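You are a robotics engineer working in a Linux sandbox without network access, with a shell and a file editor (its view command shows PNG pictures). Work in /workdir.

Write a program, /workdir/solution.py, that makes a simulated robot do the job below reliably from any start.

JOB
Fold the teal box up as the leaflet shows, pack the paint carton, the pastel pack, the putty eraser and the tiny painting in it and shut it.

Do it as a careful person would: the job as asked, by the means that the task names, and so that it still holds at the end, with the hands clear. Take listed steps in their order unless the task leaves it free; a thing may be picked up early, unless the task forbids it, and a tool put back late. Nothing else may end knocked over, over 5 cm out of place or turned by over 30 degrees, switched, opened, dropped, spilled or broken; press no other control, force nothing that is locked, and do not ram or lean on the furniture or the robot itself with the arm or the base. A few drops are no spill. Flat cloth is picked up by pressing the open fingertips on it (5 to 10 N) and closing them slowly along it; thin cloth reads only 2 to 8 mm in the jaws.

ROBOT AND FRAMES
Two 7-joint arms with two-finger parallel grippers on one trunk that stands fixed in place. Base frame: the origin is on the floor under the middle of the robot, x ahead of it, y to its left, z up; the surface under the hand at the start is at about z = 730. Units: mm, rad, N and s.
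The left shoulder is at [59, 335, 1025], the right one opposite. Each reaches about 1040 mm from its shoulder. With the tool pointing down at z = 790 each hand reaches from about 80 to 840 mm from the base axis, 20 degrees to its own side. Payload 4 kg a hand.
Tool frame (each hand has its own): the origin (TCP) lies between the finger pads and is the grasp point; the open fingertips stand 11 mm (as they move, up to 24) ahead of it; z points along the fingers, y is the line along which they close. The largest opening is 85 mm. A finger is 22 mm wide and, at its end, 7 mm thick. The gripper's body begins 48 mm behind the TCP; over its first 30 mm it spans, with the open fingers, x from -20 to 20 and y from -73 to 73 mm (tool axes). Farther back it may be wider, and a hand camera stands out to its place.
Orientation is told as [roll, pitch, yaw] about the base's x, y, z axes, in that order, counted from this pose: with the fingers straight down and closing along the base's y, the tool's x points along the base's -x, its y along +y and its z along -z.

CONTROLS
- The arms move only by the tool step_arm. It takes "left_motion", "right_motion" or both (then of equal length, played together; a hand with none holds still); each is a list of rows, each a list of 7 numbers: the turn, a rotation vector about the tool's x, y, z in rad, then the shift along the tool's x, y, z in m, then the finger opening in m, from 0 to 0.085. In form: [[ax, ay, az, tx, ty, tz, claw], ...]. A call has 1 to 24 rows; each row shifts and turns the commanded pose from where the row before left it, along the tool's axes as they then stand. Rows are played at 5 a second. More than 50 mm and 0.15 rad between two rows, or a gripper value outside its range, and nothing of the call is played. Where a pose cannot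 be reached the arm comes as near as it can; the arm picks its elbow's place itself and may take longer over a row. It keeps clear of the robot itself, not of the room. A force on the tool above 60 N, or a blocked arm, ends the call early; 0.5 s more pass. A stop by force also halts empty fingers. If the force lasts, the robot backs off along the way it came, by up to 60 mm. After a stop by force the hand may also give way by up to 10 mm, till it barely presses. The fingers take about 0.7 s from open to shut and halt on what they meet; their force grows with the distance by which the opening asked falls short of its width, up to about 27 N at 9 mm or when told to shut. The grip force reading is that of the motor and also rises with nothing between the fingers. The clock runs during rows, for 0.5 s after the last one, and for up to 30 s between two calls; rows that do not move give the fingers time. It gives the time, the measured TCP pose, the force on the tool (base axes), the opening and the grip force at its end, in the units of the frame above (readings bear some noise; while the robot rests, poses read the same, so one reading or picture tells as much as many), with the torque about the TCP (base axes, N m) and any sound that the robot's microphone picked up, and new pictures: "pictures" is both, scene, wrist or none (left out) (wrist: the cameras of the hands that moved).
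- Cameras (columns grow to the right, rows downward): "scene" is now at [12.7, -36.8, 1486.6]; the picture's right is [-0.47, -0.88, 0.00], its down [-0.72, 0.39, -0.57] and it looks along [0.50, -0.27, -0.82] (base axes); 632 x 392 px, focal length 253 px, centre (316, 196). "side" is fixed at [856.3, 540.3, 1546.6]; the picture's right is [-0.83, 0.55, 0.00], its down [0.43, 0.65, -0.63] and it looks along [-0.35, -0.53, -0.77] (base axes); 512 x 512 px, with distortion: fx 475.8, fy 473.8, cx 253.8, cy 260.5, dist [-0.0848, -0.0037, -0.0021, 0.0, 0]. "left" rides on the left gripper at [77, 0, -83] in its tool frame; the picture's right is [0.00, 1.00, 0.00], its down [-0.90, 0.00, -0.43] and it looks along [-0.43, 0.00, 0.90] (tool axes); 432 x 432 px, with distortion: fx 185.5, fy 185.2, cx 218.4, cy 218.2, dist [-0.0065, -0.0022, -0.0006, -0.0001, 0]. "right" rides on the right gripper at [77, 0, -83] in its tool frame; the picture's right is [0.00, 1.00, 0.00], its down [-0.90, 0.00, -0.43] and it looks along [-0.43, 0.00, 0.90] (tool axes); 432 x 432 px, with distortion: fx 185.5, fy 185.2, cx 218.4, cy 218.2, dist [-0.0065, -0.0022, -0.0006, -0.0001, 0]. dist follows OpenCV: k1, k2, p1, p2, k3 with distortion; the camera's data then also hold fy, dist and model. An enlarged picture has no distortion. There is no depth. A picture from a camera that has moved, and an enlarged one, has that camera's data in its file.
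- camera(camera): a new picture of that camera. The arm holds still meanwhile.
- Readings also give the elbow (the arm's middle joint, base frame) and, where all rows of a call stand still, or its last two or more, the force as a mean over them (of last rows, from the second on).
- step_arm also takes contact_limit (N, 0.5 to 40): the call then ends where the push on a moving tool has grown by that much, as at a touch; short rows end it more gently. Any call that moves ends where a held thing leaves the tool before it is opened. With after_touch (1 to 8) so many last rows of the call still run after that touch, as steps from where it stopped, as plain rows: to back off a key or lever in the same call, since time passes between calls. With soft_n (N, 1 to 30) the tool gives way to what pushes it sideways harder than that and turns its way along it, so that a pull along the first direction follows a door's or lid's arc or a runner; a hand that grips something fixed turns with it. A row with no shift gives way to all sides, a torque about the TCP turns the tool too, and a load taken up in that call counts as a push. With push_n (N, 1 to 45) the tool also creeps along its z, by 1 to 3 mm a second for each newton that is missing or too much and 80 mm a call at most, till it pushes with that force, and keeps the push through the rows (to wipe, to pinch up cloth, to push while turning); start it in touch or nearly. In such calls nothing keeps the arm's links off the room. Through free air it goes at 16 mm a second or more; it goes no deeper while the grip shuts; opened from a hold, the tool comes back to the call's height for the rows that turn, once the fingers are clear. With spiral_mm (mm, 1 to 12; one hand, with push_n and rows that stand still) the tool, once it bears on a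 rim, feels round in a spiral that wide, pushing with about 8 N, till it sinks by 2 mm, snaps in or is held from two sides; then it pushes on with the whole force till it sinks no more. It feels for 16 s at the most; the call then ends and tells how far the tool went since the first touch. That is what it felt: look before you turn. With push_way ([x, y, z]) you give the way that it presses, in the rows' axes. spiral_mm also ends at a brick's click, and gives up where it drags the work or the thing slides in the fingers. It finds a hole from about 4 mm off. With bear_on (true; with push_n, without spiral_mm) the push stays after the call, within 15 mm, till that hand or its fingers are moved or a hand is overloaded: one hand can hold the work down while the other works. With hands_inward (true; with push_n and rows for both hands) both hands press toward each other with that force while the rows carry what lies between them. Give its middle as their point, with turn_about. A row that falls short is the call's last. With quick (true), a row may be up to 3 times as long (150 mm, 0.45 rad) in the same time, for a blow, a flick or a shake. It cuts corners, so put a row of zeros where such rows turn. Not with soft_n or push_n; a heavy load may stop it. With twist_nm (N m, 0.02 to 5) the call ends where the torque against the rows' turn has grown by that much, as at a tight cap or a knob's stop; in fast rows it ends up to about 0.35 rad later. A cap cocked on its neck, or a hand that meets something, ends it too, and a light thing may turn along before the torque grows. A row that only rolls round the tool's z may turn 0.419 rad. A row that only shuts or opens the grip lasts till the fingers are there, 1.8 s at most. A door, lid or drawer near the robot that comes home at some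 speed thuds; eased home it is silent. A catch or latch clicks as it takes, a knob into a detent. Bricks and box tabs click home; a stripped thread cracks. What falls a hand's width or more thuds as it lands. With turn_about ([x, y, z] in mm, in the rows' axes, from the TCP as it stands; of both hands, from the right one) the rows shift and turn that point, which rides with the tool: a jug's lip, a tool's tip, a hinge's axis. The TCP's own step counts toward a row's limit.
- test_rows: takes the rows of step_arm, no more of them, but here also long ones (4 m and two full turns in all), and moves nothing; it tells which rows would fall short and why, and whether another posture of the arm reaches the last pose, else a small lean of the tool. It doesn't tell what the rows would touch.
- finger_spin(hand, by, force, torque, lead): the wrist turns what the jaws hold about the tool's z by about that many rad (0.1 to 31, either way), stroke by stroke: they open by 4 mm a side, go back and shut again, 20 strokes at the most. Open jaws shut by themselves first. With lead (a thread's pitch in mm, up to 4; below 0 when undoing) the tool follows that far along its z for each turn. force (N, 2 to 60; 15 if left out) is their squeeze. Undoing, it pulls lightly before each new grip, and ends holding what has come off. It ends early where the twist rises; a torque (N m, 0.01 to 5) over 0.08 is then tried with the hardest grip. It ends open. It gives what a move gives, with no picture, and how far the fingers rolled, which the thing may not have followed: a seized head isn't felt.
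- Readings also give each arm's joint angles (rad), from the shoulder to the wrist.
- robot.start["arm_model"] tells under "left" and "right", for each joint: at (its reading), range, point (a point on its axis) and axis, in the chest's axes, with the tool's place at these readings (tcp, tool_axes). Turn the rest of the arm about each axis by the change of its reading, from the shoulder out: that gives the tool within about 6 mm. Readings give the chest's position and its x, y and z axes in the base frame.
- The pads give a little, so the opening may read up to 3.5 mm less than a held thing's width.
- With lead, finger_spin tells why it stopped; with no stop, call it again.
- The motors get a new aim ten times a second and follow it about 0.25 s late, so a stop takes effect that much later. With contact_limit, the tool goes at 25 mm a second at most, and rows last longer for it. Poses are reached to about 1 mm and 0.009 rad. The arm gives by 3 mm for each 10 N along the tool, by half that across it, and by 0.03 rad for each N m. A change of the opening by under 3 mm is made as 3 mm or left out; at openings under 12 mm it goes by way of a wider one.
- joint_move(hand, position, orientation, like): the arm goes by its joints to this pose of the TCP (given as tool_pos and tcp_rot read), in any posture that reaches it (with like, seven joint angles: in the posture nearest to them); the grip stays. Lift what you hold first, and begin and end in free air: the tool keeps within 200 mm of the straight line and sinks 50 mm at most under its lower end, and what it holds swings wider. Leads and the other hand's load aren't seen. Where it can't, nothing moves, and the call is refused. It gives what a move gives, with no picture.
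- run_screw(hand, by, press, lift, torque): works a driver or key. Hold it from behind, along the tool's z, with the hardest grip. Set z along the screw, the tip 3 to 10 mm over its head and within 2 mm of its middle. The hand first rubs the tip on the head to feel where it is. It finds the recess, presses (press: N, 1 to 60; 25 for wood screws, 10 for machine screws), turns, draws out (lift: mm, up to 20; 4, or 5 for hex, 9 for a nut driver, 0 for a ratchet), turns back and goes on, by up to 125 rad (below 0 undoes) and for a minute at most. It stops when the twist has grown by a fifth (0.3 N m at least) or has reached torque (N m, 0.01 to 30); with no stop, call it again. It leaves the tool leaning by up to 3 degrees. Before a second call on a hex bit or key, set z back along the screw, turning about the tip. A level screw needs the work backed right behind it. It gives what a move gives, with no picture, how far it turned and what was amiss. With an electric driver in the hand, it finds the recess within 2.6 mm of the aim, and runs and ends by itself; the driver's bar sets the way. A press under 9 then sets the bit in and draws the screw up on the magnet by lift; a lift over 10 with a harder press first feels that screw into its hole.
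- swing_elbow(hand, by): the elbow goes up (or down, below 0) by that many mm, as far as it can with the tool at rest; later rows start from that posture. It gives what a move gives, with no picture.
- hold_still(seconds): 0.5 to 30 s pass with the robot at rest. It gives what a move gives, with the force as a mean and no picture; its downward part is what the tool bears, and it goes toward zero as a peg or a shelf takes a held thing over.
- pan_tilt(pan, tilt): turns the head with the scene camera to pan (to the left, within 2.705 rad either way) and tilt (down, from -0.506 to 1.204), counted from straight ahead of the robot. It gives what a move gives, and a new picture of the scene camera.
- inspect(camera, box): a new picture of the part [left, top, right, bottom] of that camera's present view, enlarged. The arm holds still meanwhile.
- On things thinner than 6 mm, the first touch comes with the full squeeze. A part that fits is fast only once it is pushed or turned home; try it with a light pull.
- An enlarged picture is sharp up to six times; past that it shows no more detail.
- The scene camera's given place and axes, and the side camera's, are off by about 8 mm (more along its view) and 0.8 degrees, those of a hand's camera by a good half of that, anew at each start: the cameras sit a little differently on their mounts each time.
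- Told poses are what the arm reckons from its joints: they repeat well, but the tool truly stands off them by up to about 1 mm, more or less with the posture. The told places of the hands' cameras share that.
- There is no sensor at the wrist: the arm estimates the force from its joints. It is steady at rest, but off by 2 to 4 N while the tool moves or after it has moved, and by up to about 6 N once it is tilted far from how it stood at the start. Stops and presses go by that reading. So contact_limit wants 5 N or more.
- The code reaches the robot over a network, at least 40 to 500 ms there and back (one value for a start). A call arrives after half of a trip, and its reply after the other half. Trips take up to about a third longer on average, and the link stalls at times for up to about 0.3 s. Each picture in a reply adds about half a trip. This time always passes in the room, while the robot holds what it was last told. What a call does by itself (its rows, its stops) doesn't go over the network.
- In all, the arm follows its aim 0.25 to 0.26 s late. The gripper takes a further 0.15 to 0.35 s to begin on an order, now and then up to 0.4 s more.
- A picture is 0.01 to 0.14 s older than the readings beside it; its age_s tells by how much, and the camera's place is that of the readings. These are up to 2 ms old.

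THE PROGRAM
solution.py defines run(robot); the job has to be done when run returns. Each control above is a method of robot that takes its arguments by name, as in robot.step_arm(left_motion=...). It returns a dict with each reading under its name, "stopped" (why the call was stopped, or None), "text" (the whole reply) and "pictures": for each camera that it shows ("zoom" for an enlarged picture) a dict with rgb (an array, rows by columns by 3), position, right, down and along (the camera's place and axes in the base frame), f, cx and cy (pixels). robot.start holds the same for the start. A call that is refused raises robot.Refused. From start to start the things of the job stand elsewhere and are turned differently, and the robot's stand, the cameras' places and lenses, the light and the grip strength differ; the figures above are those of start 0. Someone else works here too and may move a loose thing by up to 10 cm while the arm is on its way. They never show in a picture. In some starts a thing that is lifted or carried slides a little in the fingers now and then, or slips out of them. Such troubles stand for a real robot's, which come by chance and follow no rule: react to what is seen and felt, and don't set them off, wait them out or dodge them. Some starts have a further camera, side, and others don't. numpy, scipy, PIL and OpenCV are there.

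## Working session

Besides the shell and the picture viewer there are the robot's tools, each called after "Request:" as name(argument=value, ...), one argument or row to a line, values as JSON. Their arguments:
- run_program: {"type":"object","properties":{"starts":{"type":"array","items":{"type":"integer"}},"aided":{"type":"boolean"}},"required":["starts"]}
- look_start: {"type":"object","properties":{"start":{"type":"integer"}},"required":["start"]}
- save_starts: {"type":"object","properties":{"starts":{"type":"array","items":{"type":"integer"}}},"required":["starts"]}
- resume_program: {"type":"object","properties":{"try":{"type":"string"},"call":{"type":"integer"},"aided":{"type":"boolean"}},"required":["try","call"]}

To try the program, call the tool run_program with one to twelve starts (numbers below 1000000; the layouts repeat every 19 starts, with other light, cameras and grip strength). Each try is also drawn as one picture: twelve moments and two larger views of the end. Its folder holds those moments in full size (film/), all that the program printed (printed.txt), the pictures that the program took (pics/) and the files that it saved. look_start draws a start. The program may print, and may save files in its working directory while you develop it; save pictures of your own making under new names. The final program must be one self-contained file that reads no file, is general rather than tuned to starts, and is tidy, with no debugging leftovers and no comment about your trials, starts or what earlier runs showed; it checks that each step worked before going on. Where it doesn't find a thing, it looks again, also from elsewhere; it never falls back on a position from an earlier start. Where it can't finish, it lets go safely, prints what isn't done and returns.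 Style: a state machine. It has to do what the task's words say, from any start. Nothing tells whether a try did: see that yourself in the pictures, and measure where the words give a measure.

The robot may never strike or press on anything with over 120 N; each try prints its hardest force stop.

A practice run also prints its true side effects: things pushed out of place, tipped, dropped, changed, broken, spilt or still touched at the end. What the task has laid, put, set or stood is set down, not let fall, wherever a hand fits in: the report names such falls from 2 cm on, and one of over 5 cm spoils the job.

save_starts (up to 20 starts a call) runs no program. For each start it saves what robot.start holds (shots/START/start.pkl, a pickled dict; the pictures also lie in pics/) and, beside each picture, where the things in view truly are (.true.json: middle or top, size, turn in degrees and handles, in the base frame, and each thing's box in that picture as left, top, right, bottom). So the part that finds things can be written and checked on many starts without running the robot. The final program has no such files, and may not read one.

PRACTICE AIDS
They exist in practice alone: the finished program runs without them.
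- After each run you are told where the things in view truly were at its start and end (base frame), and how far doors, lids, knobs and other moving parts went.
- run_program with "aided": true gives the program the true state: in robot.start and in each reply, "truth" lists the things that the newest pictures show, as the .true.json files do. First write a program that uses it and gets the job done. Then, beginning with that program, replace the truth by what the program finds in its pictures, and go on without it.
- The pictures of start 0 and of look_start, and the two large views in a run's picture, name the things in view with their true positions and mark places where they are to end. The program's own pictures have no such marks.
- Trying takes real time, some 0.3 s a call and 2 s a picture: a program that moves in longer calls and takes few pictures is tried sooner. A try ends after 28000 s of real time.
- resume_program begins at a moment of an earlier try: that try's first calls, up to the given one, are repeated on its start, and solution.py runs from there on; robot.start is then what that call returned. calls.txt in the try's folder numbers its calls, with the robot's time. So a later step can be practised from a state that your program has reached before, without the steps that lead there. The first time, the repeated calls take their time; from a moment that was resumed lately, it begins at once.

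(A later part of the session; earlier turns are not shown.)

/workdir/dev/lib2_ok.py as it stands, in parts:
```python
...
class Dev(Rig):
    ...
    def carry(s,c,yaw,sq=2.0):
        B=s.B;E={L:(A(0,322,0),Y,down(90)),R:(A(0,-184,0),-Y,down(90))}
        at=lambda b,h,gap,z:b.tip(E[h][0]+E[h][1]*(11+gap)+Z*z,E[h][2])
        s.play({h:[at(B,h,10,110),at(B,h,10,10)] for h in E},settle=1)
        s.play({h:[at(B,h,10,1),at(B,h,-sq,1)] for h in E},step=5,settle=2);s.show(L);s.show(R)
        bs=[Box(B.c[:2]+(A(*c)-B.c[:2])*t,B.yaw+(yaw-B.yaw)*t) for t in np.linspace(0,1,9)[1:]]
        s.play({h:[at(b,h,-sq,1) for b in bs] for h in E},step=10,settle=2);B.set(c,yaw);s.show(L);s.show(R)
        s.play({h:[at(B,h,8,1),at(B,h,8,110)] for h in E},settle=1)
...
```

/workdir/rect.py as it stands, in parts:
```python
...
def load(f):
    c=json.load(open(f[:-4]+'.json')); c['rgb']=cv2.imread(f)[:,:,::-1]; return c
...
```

View /workdir/runs/036_start0/film.png

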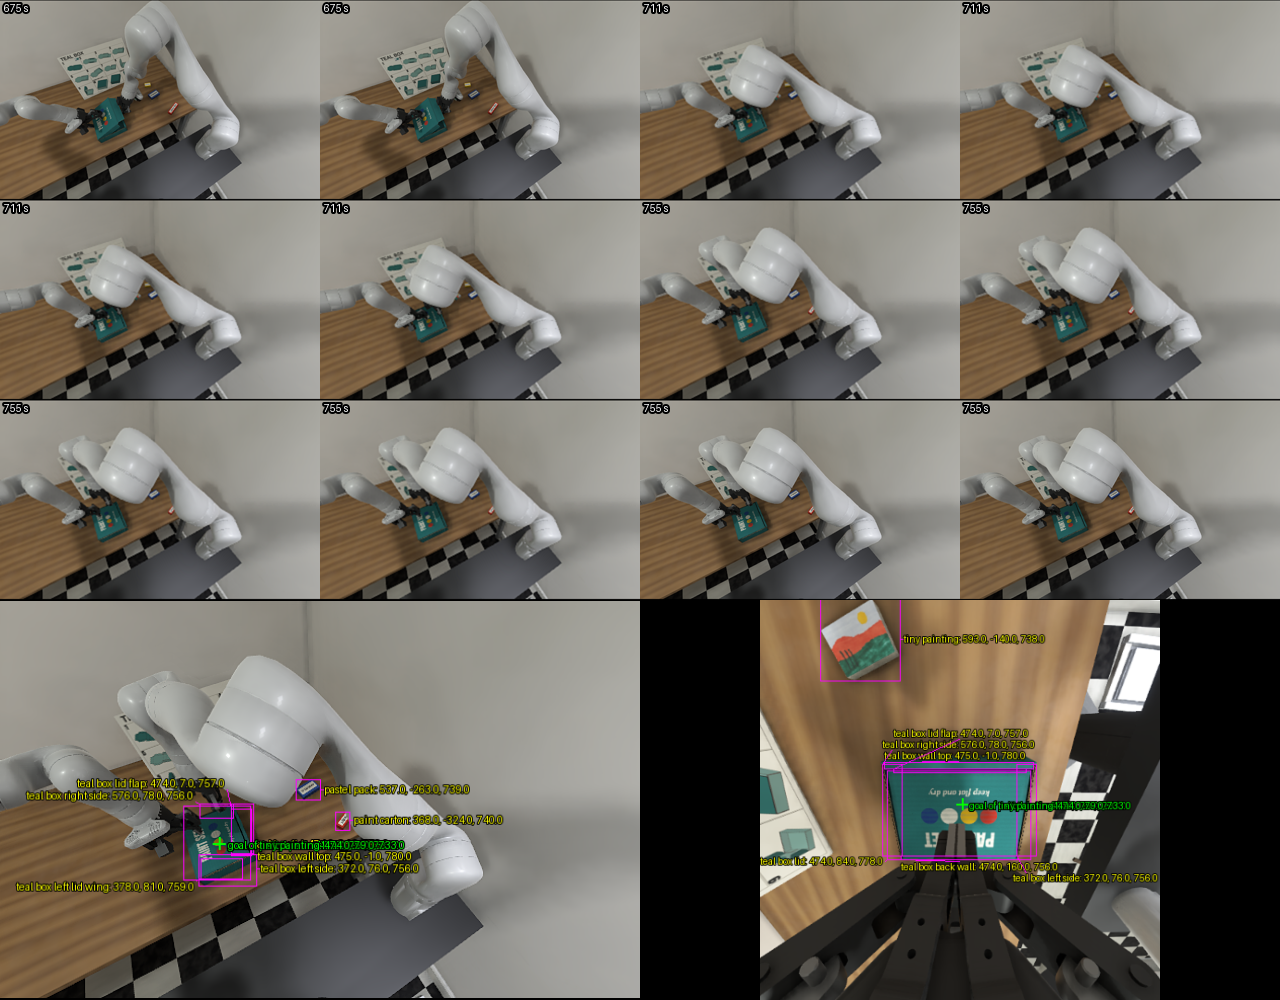

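View /workdir/pics/all.png

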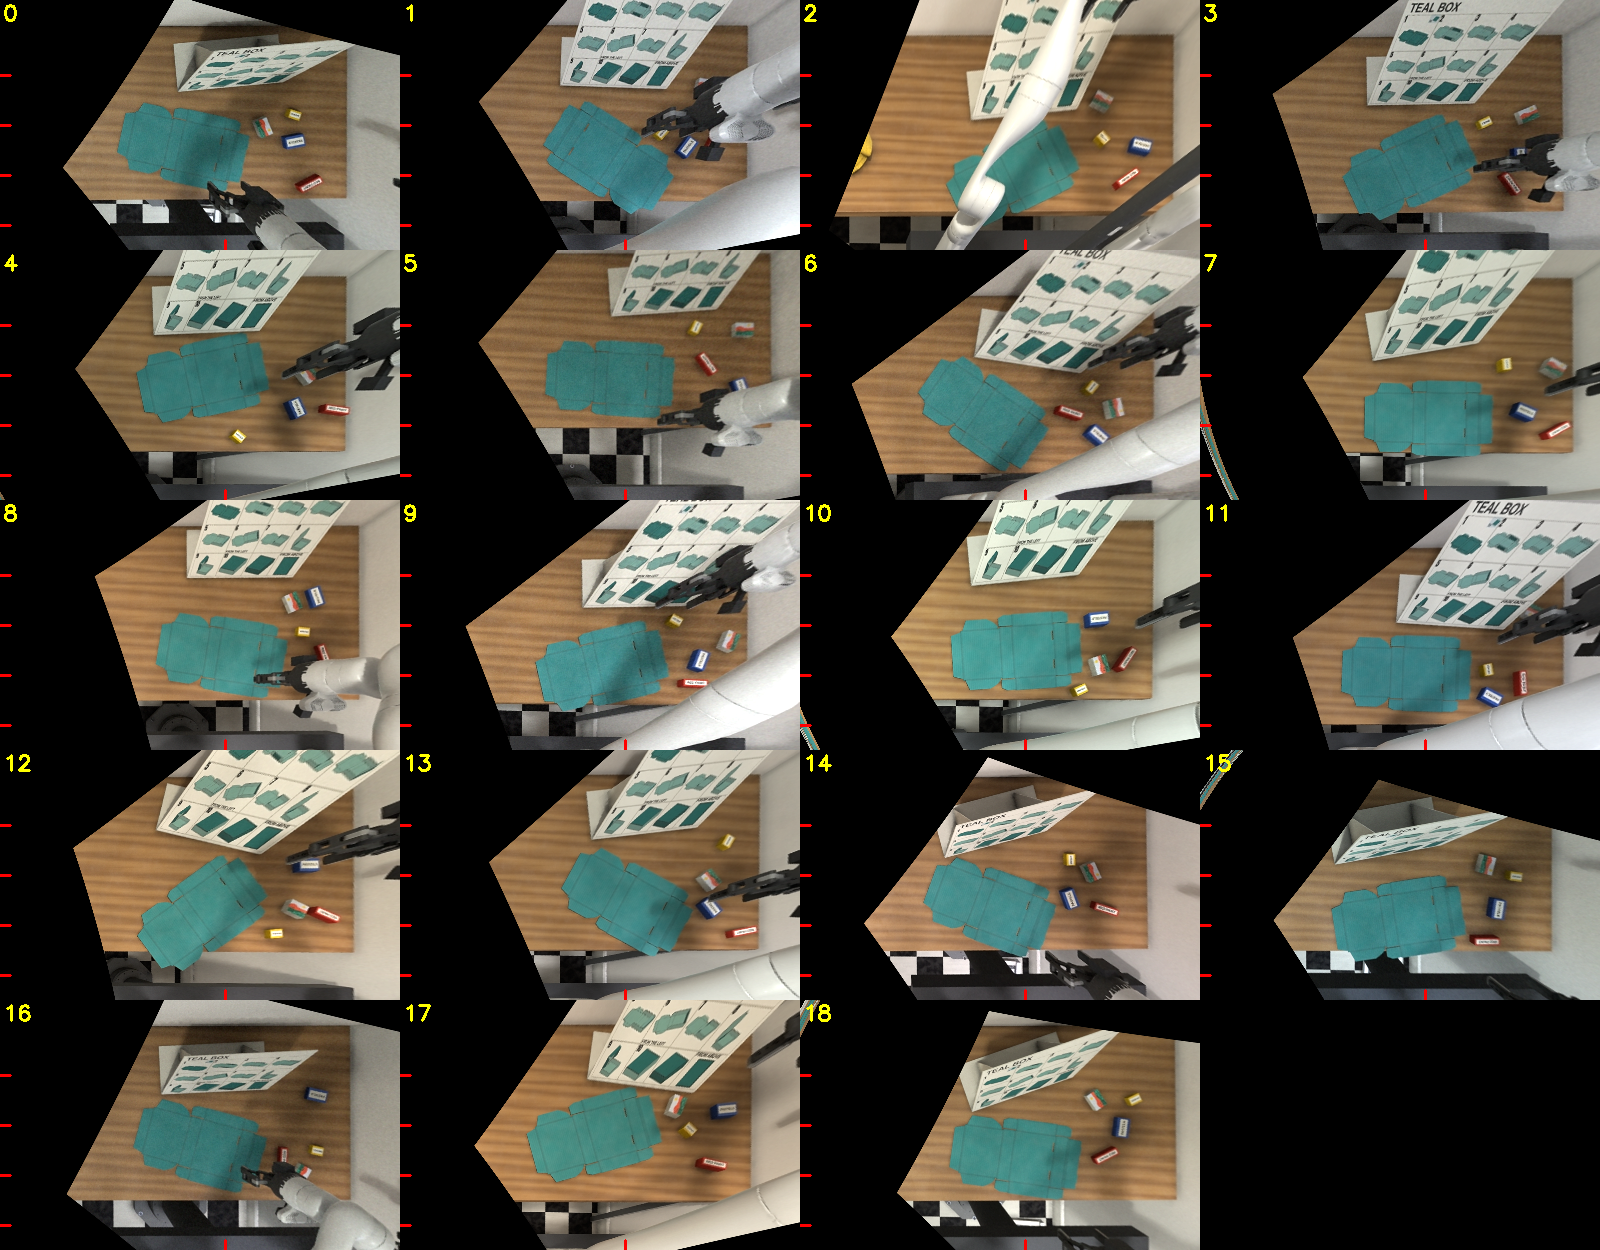

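```bash
cd /workdir; cat rect.py; python3 - <<'EOF'
import pickle,json,glob,numpy as np
for i in range(19):
    d=pickle.load(open(f'shots/{i}/start.pkl','rb'))
    th={}
    for f in glob.glob(f'shots/{i}/pics/*.true.json'):
        j=json.load(open(f));j=j if isinstance(j,list) else j.get('things',j)
        for x in j: th[x['name']]=x
    g=lambda n:(lambda x:f"{x['centre'][0]:.0f},{x['centre'][1]:.0f},{x.get('yaw',0):.0f}")(th[n]) if n in th else '-'
    print(i,'box',g('teal box'),'leaf',g('box leaflet'),'|',g('paint carton'),g('pastel pack'),g('putty eraser'),g('tiny painting'),'| L',np.round(d['left_tool_pos']).astype(int),'R',np.round(d['right_tool_pos']).astype(int),[n for n in th if not n.startswith('teal') and n not in('box leaflet','paint carton','pastel pack','putty eraser','tiny painting')])
EOF
```

```text
import cv2,glob,json,numpy as np
def load(f):
    c=json.load(open(f[:-4]+'.json')); c['rgb']=cv2.imread(f)[:,:,::-1]; return c
def proj(c,P):
    d=P-np.array(c['position'])
    x=d@np.array(c['right']);y=d@np.array(c['down']);z=d@np.array(c['along'])
    x=x/z;y=y/z
    if 'dist' in c:
        k1,k2,p1,p2,k3=c['dist'];r2=x*x+y*y;g=1+k1*r2+k2*r2*r2+k3*r2**3
        x,y=x*g+2*p1*x*y+p2*(r2+2*x*x),y*g+p1*(r2+2*y*y)+2*p2*x*y
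    return np.stack([x*c['f']+c['cx'],y*c.get('fy',c['f'])+c['cy']],-1)
if __name__=='__main__':
    fs=sorted(glob.glob('runs/004_start0/pics/*zoom.png'))[13:]
    print(open(fs[0][:-4]+'.json').read())
    a=np.radians(-12.6);S=3
    u,v=np.meshgrid(np.arange(-170,170,1/S),np.arange(-210,350,1/S),indexing='ij')
    P=np.stack([501+u*np.cos(a)-v*np.sin(a),105+u*np.sin(a)+v*np.cos(a),u*0+733],-1)
    out=np.zeros(u.shape+(3,),np.uint8)
    for f in ['runs/004_start0/pics/017_left.png']+fs:
        c=load(f);q=proj(c,P).astype(np.float32)
        im=cv2.remap(c['rgb'],q[...,0],q[...,1],cv2.INTER_LINEAR)
        ok=(q>1).all(-1)&(q<430).all(-1);out[ok]=im[ok]
    out=cv2.convertScaleAbs(out[:,:,::-1],alpha=1.8)
    for x in range(-200,350,20):
        cv2.putText(out,str(x),((x+210)*S-10,15),0,.4,(255,255,255));cv2.line(out,((x+210)*S,20),((x+210)*S,35),(255,255,255))
    for x in range(-160,170,20):
        cv2.putText(out,str(x),(0,(x+170)*S+4),0,.4,(255,255,255));cv2.line(out,(35,(x+170)*S),(50,(x+170)*S),(255,255,255))
    cv2.imwrite('pics/top.png',out)
0 box 501,105,-13 leaf - | 368,-324,117 537,-263,101 642,-262,-108 593,-140,-158 | L [516 170 995] R [ 519 -352  991] []
1 box 501,121,147 leaf - | 511,-327,153 509,-236,-37 564,-136,138 748,-310,-99 | L [ 444  119 1059] R [ 548 -305  983] []
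2 box 421,-7,25 leaf 723,19,-84 | 366,-389,125 494,-445,76 522,-294,-139 671,-291,-116 | L [ 543   19 1067] R [ 468 -445 1056] []
3 box 451,8,24 leaf - | 358,-314,36 459,-351,-179 597,-218,115 627,-385,-68 | L [376 -12 973] R [ 461 -424 1060] []
4 box 599,22,12 leaf - | 458,-424,-99 465,-272,24 353,-44,-130 599,-314,41 | L [460  12 973] R [ 502 -363  980] []
5 box 590,-10,-4 leaf - | 646,-318,36 550,-450,19 789,-275,154 781,-464,-92 | L [376   0 994] R [ 490 -392  992] []
6 box 396,131,-35 leaf 714,-2,-99 | 427,-140,-109 340,-249,49 524,-224,142 444,-316,-167 | L [457  59 992] R [ 503 -358 1058] []
7 box 431,-79,-1 leaf - | 381,-496,119 453,-373,-114 637,-299,6 626,-490,-119 | L [ 373  -46 1009] R [ 466 -494 1040] []
8 box 472,-52,-9 leaf - | 472,-381,-160 706,-351,19 568,-301,84 685,-261,23 | L [376 -22 963] R [ 527 -480 1026] []
9 box 457,26,13 leaf 779,-35,-89 | 376,-256,-92 467,-280,160 623,-182,-119 544,-397,-23 | L [533 107 962] R [ 335 -316 1016] []
10 box 485,-21,4 leaf - | 447,-363,146 601,-255,96 328,-189,-65 424,-265,17 | L [ 377    0 1042] R [ 321 -329 1007] []
11 box 397,15,-2 leaf - | 353,-354,-177 300,-237,62 406,-223,-170 624,-404,60 | L [ 376   10 1010] R [ 456 -440  970] []
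12 box 488,55,36 leaf - | 444,-352,66 637,-286,-89 371,-162,95 467,-244,-116 | L [537  88 969] R [ 516 -357  978] []
13 box 458,-63,-29 leaf - | 364,-449,101 460,-322,39 719,-386,-30 569,-321,41 | L [ 376   11 1001] R [ 424 -430 1026] []
14 box 454,86,-21 leaf - | 468,-303,-108 509,-165,20 665,-168,1 615,-251,-157 | L [456  64 989] R [ 498 -376 1018] []
15 box 435,47,9 leaf - | 352,-212,90 474,-259,171 600,-325,82 644,-217,165 | L [ 457   52 1014] R [ 574 -372  988] []
16 box 504,48,-15 leaf 830,62,-87 | 467,-209,176 721,-344,77 501,-344,78 408,-281,149 | L [ 538   74 1050] R [ 328 -323 1028] []
17 box 572,69,16 leaf - | 435,-315,-103 645,-364,-84 569,-225,46 663,-177,-21 | L [ 455   66 1072] R [ 496 -385  978] []
18 box 467,-17,-8 leaf - | 482,-296,117 591,-361,-8 701,-410,116 700,-262,34 | L [ 375   33 1021] R [ 544 -520  962] []
```

```bash
cd /workdir
python3 - <<'EOF'
import pickle,json,glob,numpy as np,cv2
from rect import *
np.set_printoptions(precision=2,suppress=True,linewidth=200)
d=pickle.load(open('shots/0/start.pkl','rb'))
for h in('left','right'):
    m=d['arm_model'][h]
    print(h,{k:(v if k not in('joints',) else None) for k,v in m.items() if k!='joints'} if isinstance(m,dict) else type(m))
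    for j in m['joints']: print('  ',j)
print({k:(v if k!='rgb' else v.shape) for k,v in d['pictures']['left'].items()})
for i in range(19):
    d=pickle.load(open(f'shots/{i}/start.pkl','rb'))
    print(i,np.array(d['left_joint angles']),np.array(d['right_joint angles']),np.array(d['right_tcp_rot']),round(d['pictures']['left']['f']),round(d['pictures']['right']['f']),d['pictures']['left']['rgb'].shape[:2])
EOF
```

```text
left {'at': [-0.24382, 0.67649, -1.06081, 1.40918, 0.58835, 1.39399, 2.31832], 'range': [[-3.05433, 3.05433], [-2.19911, 2.19911], [-3.05433, 3.05433], [0.03491, 2.53073], [-3.05433, 3.05433], [-2.04204, 2.04204], [-3.05433, 3.05433]], 'point': [[60.0, 330.0, -128.4], [58.7, 335.2, 0.0], [185.0, 373.2, 164.1], [309.3, 400.9, 331.6], [445.6, 246.6, 298.3], [516.5, 170.1, 279.7], [516.3, 170.0, 112.2]], 'axis': [[0.0, 0.0, -1.0], [-0.2414, 0.9704, 0.0], [0.6075, 0.1511, 0.7798], [0.5426, 0.6381, -0.5464], [0.6703, -0.7209, -0.1762], [0.7323, 0.681, -0.0001], [-0.0003, 0.0001, -1.0]], 'slides': [False, False, False, False, False, False, False], 'tcp': [516.2, 170.0, -29.8], 'tool_axes': [[-1.0, -0.0016, 0.0003], [-0.0016, 1.0, 0.0001], [-0.0003, 0.0001, -1.0]]}Traceback (most recent call last):
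  File "<stdin>", line 8, in <module>
KeyError: 'joints'
```

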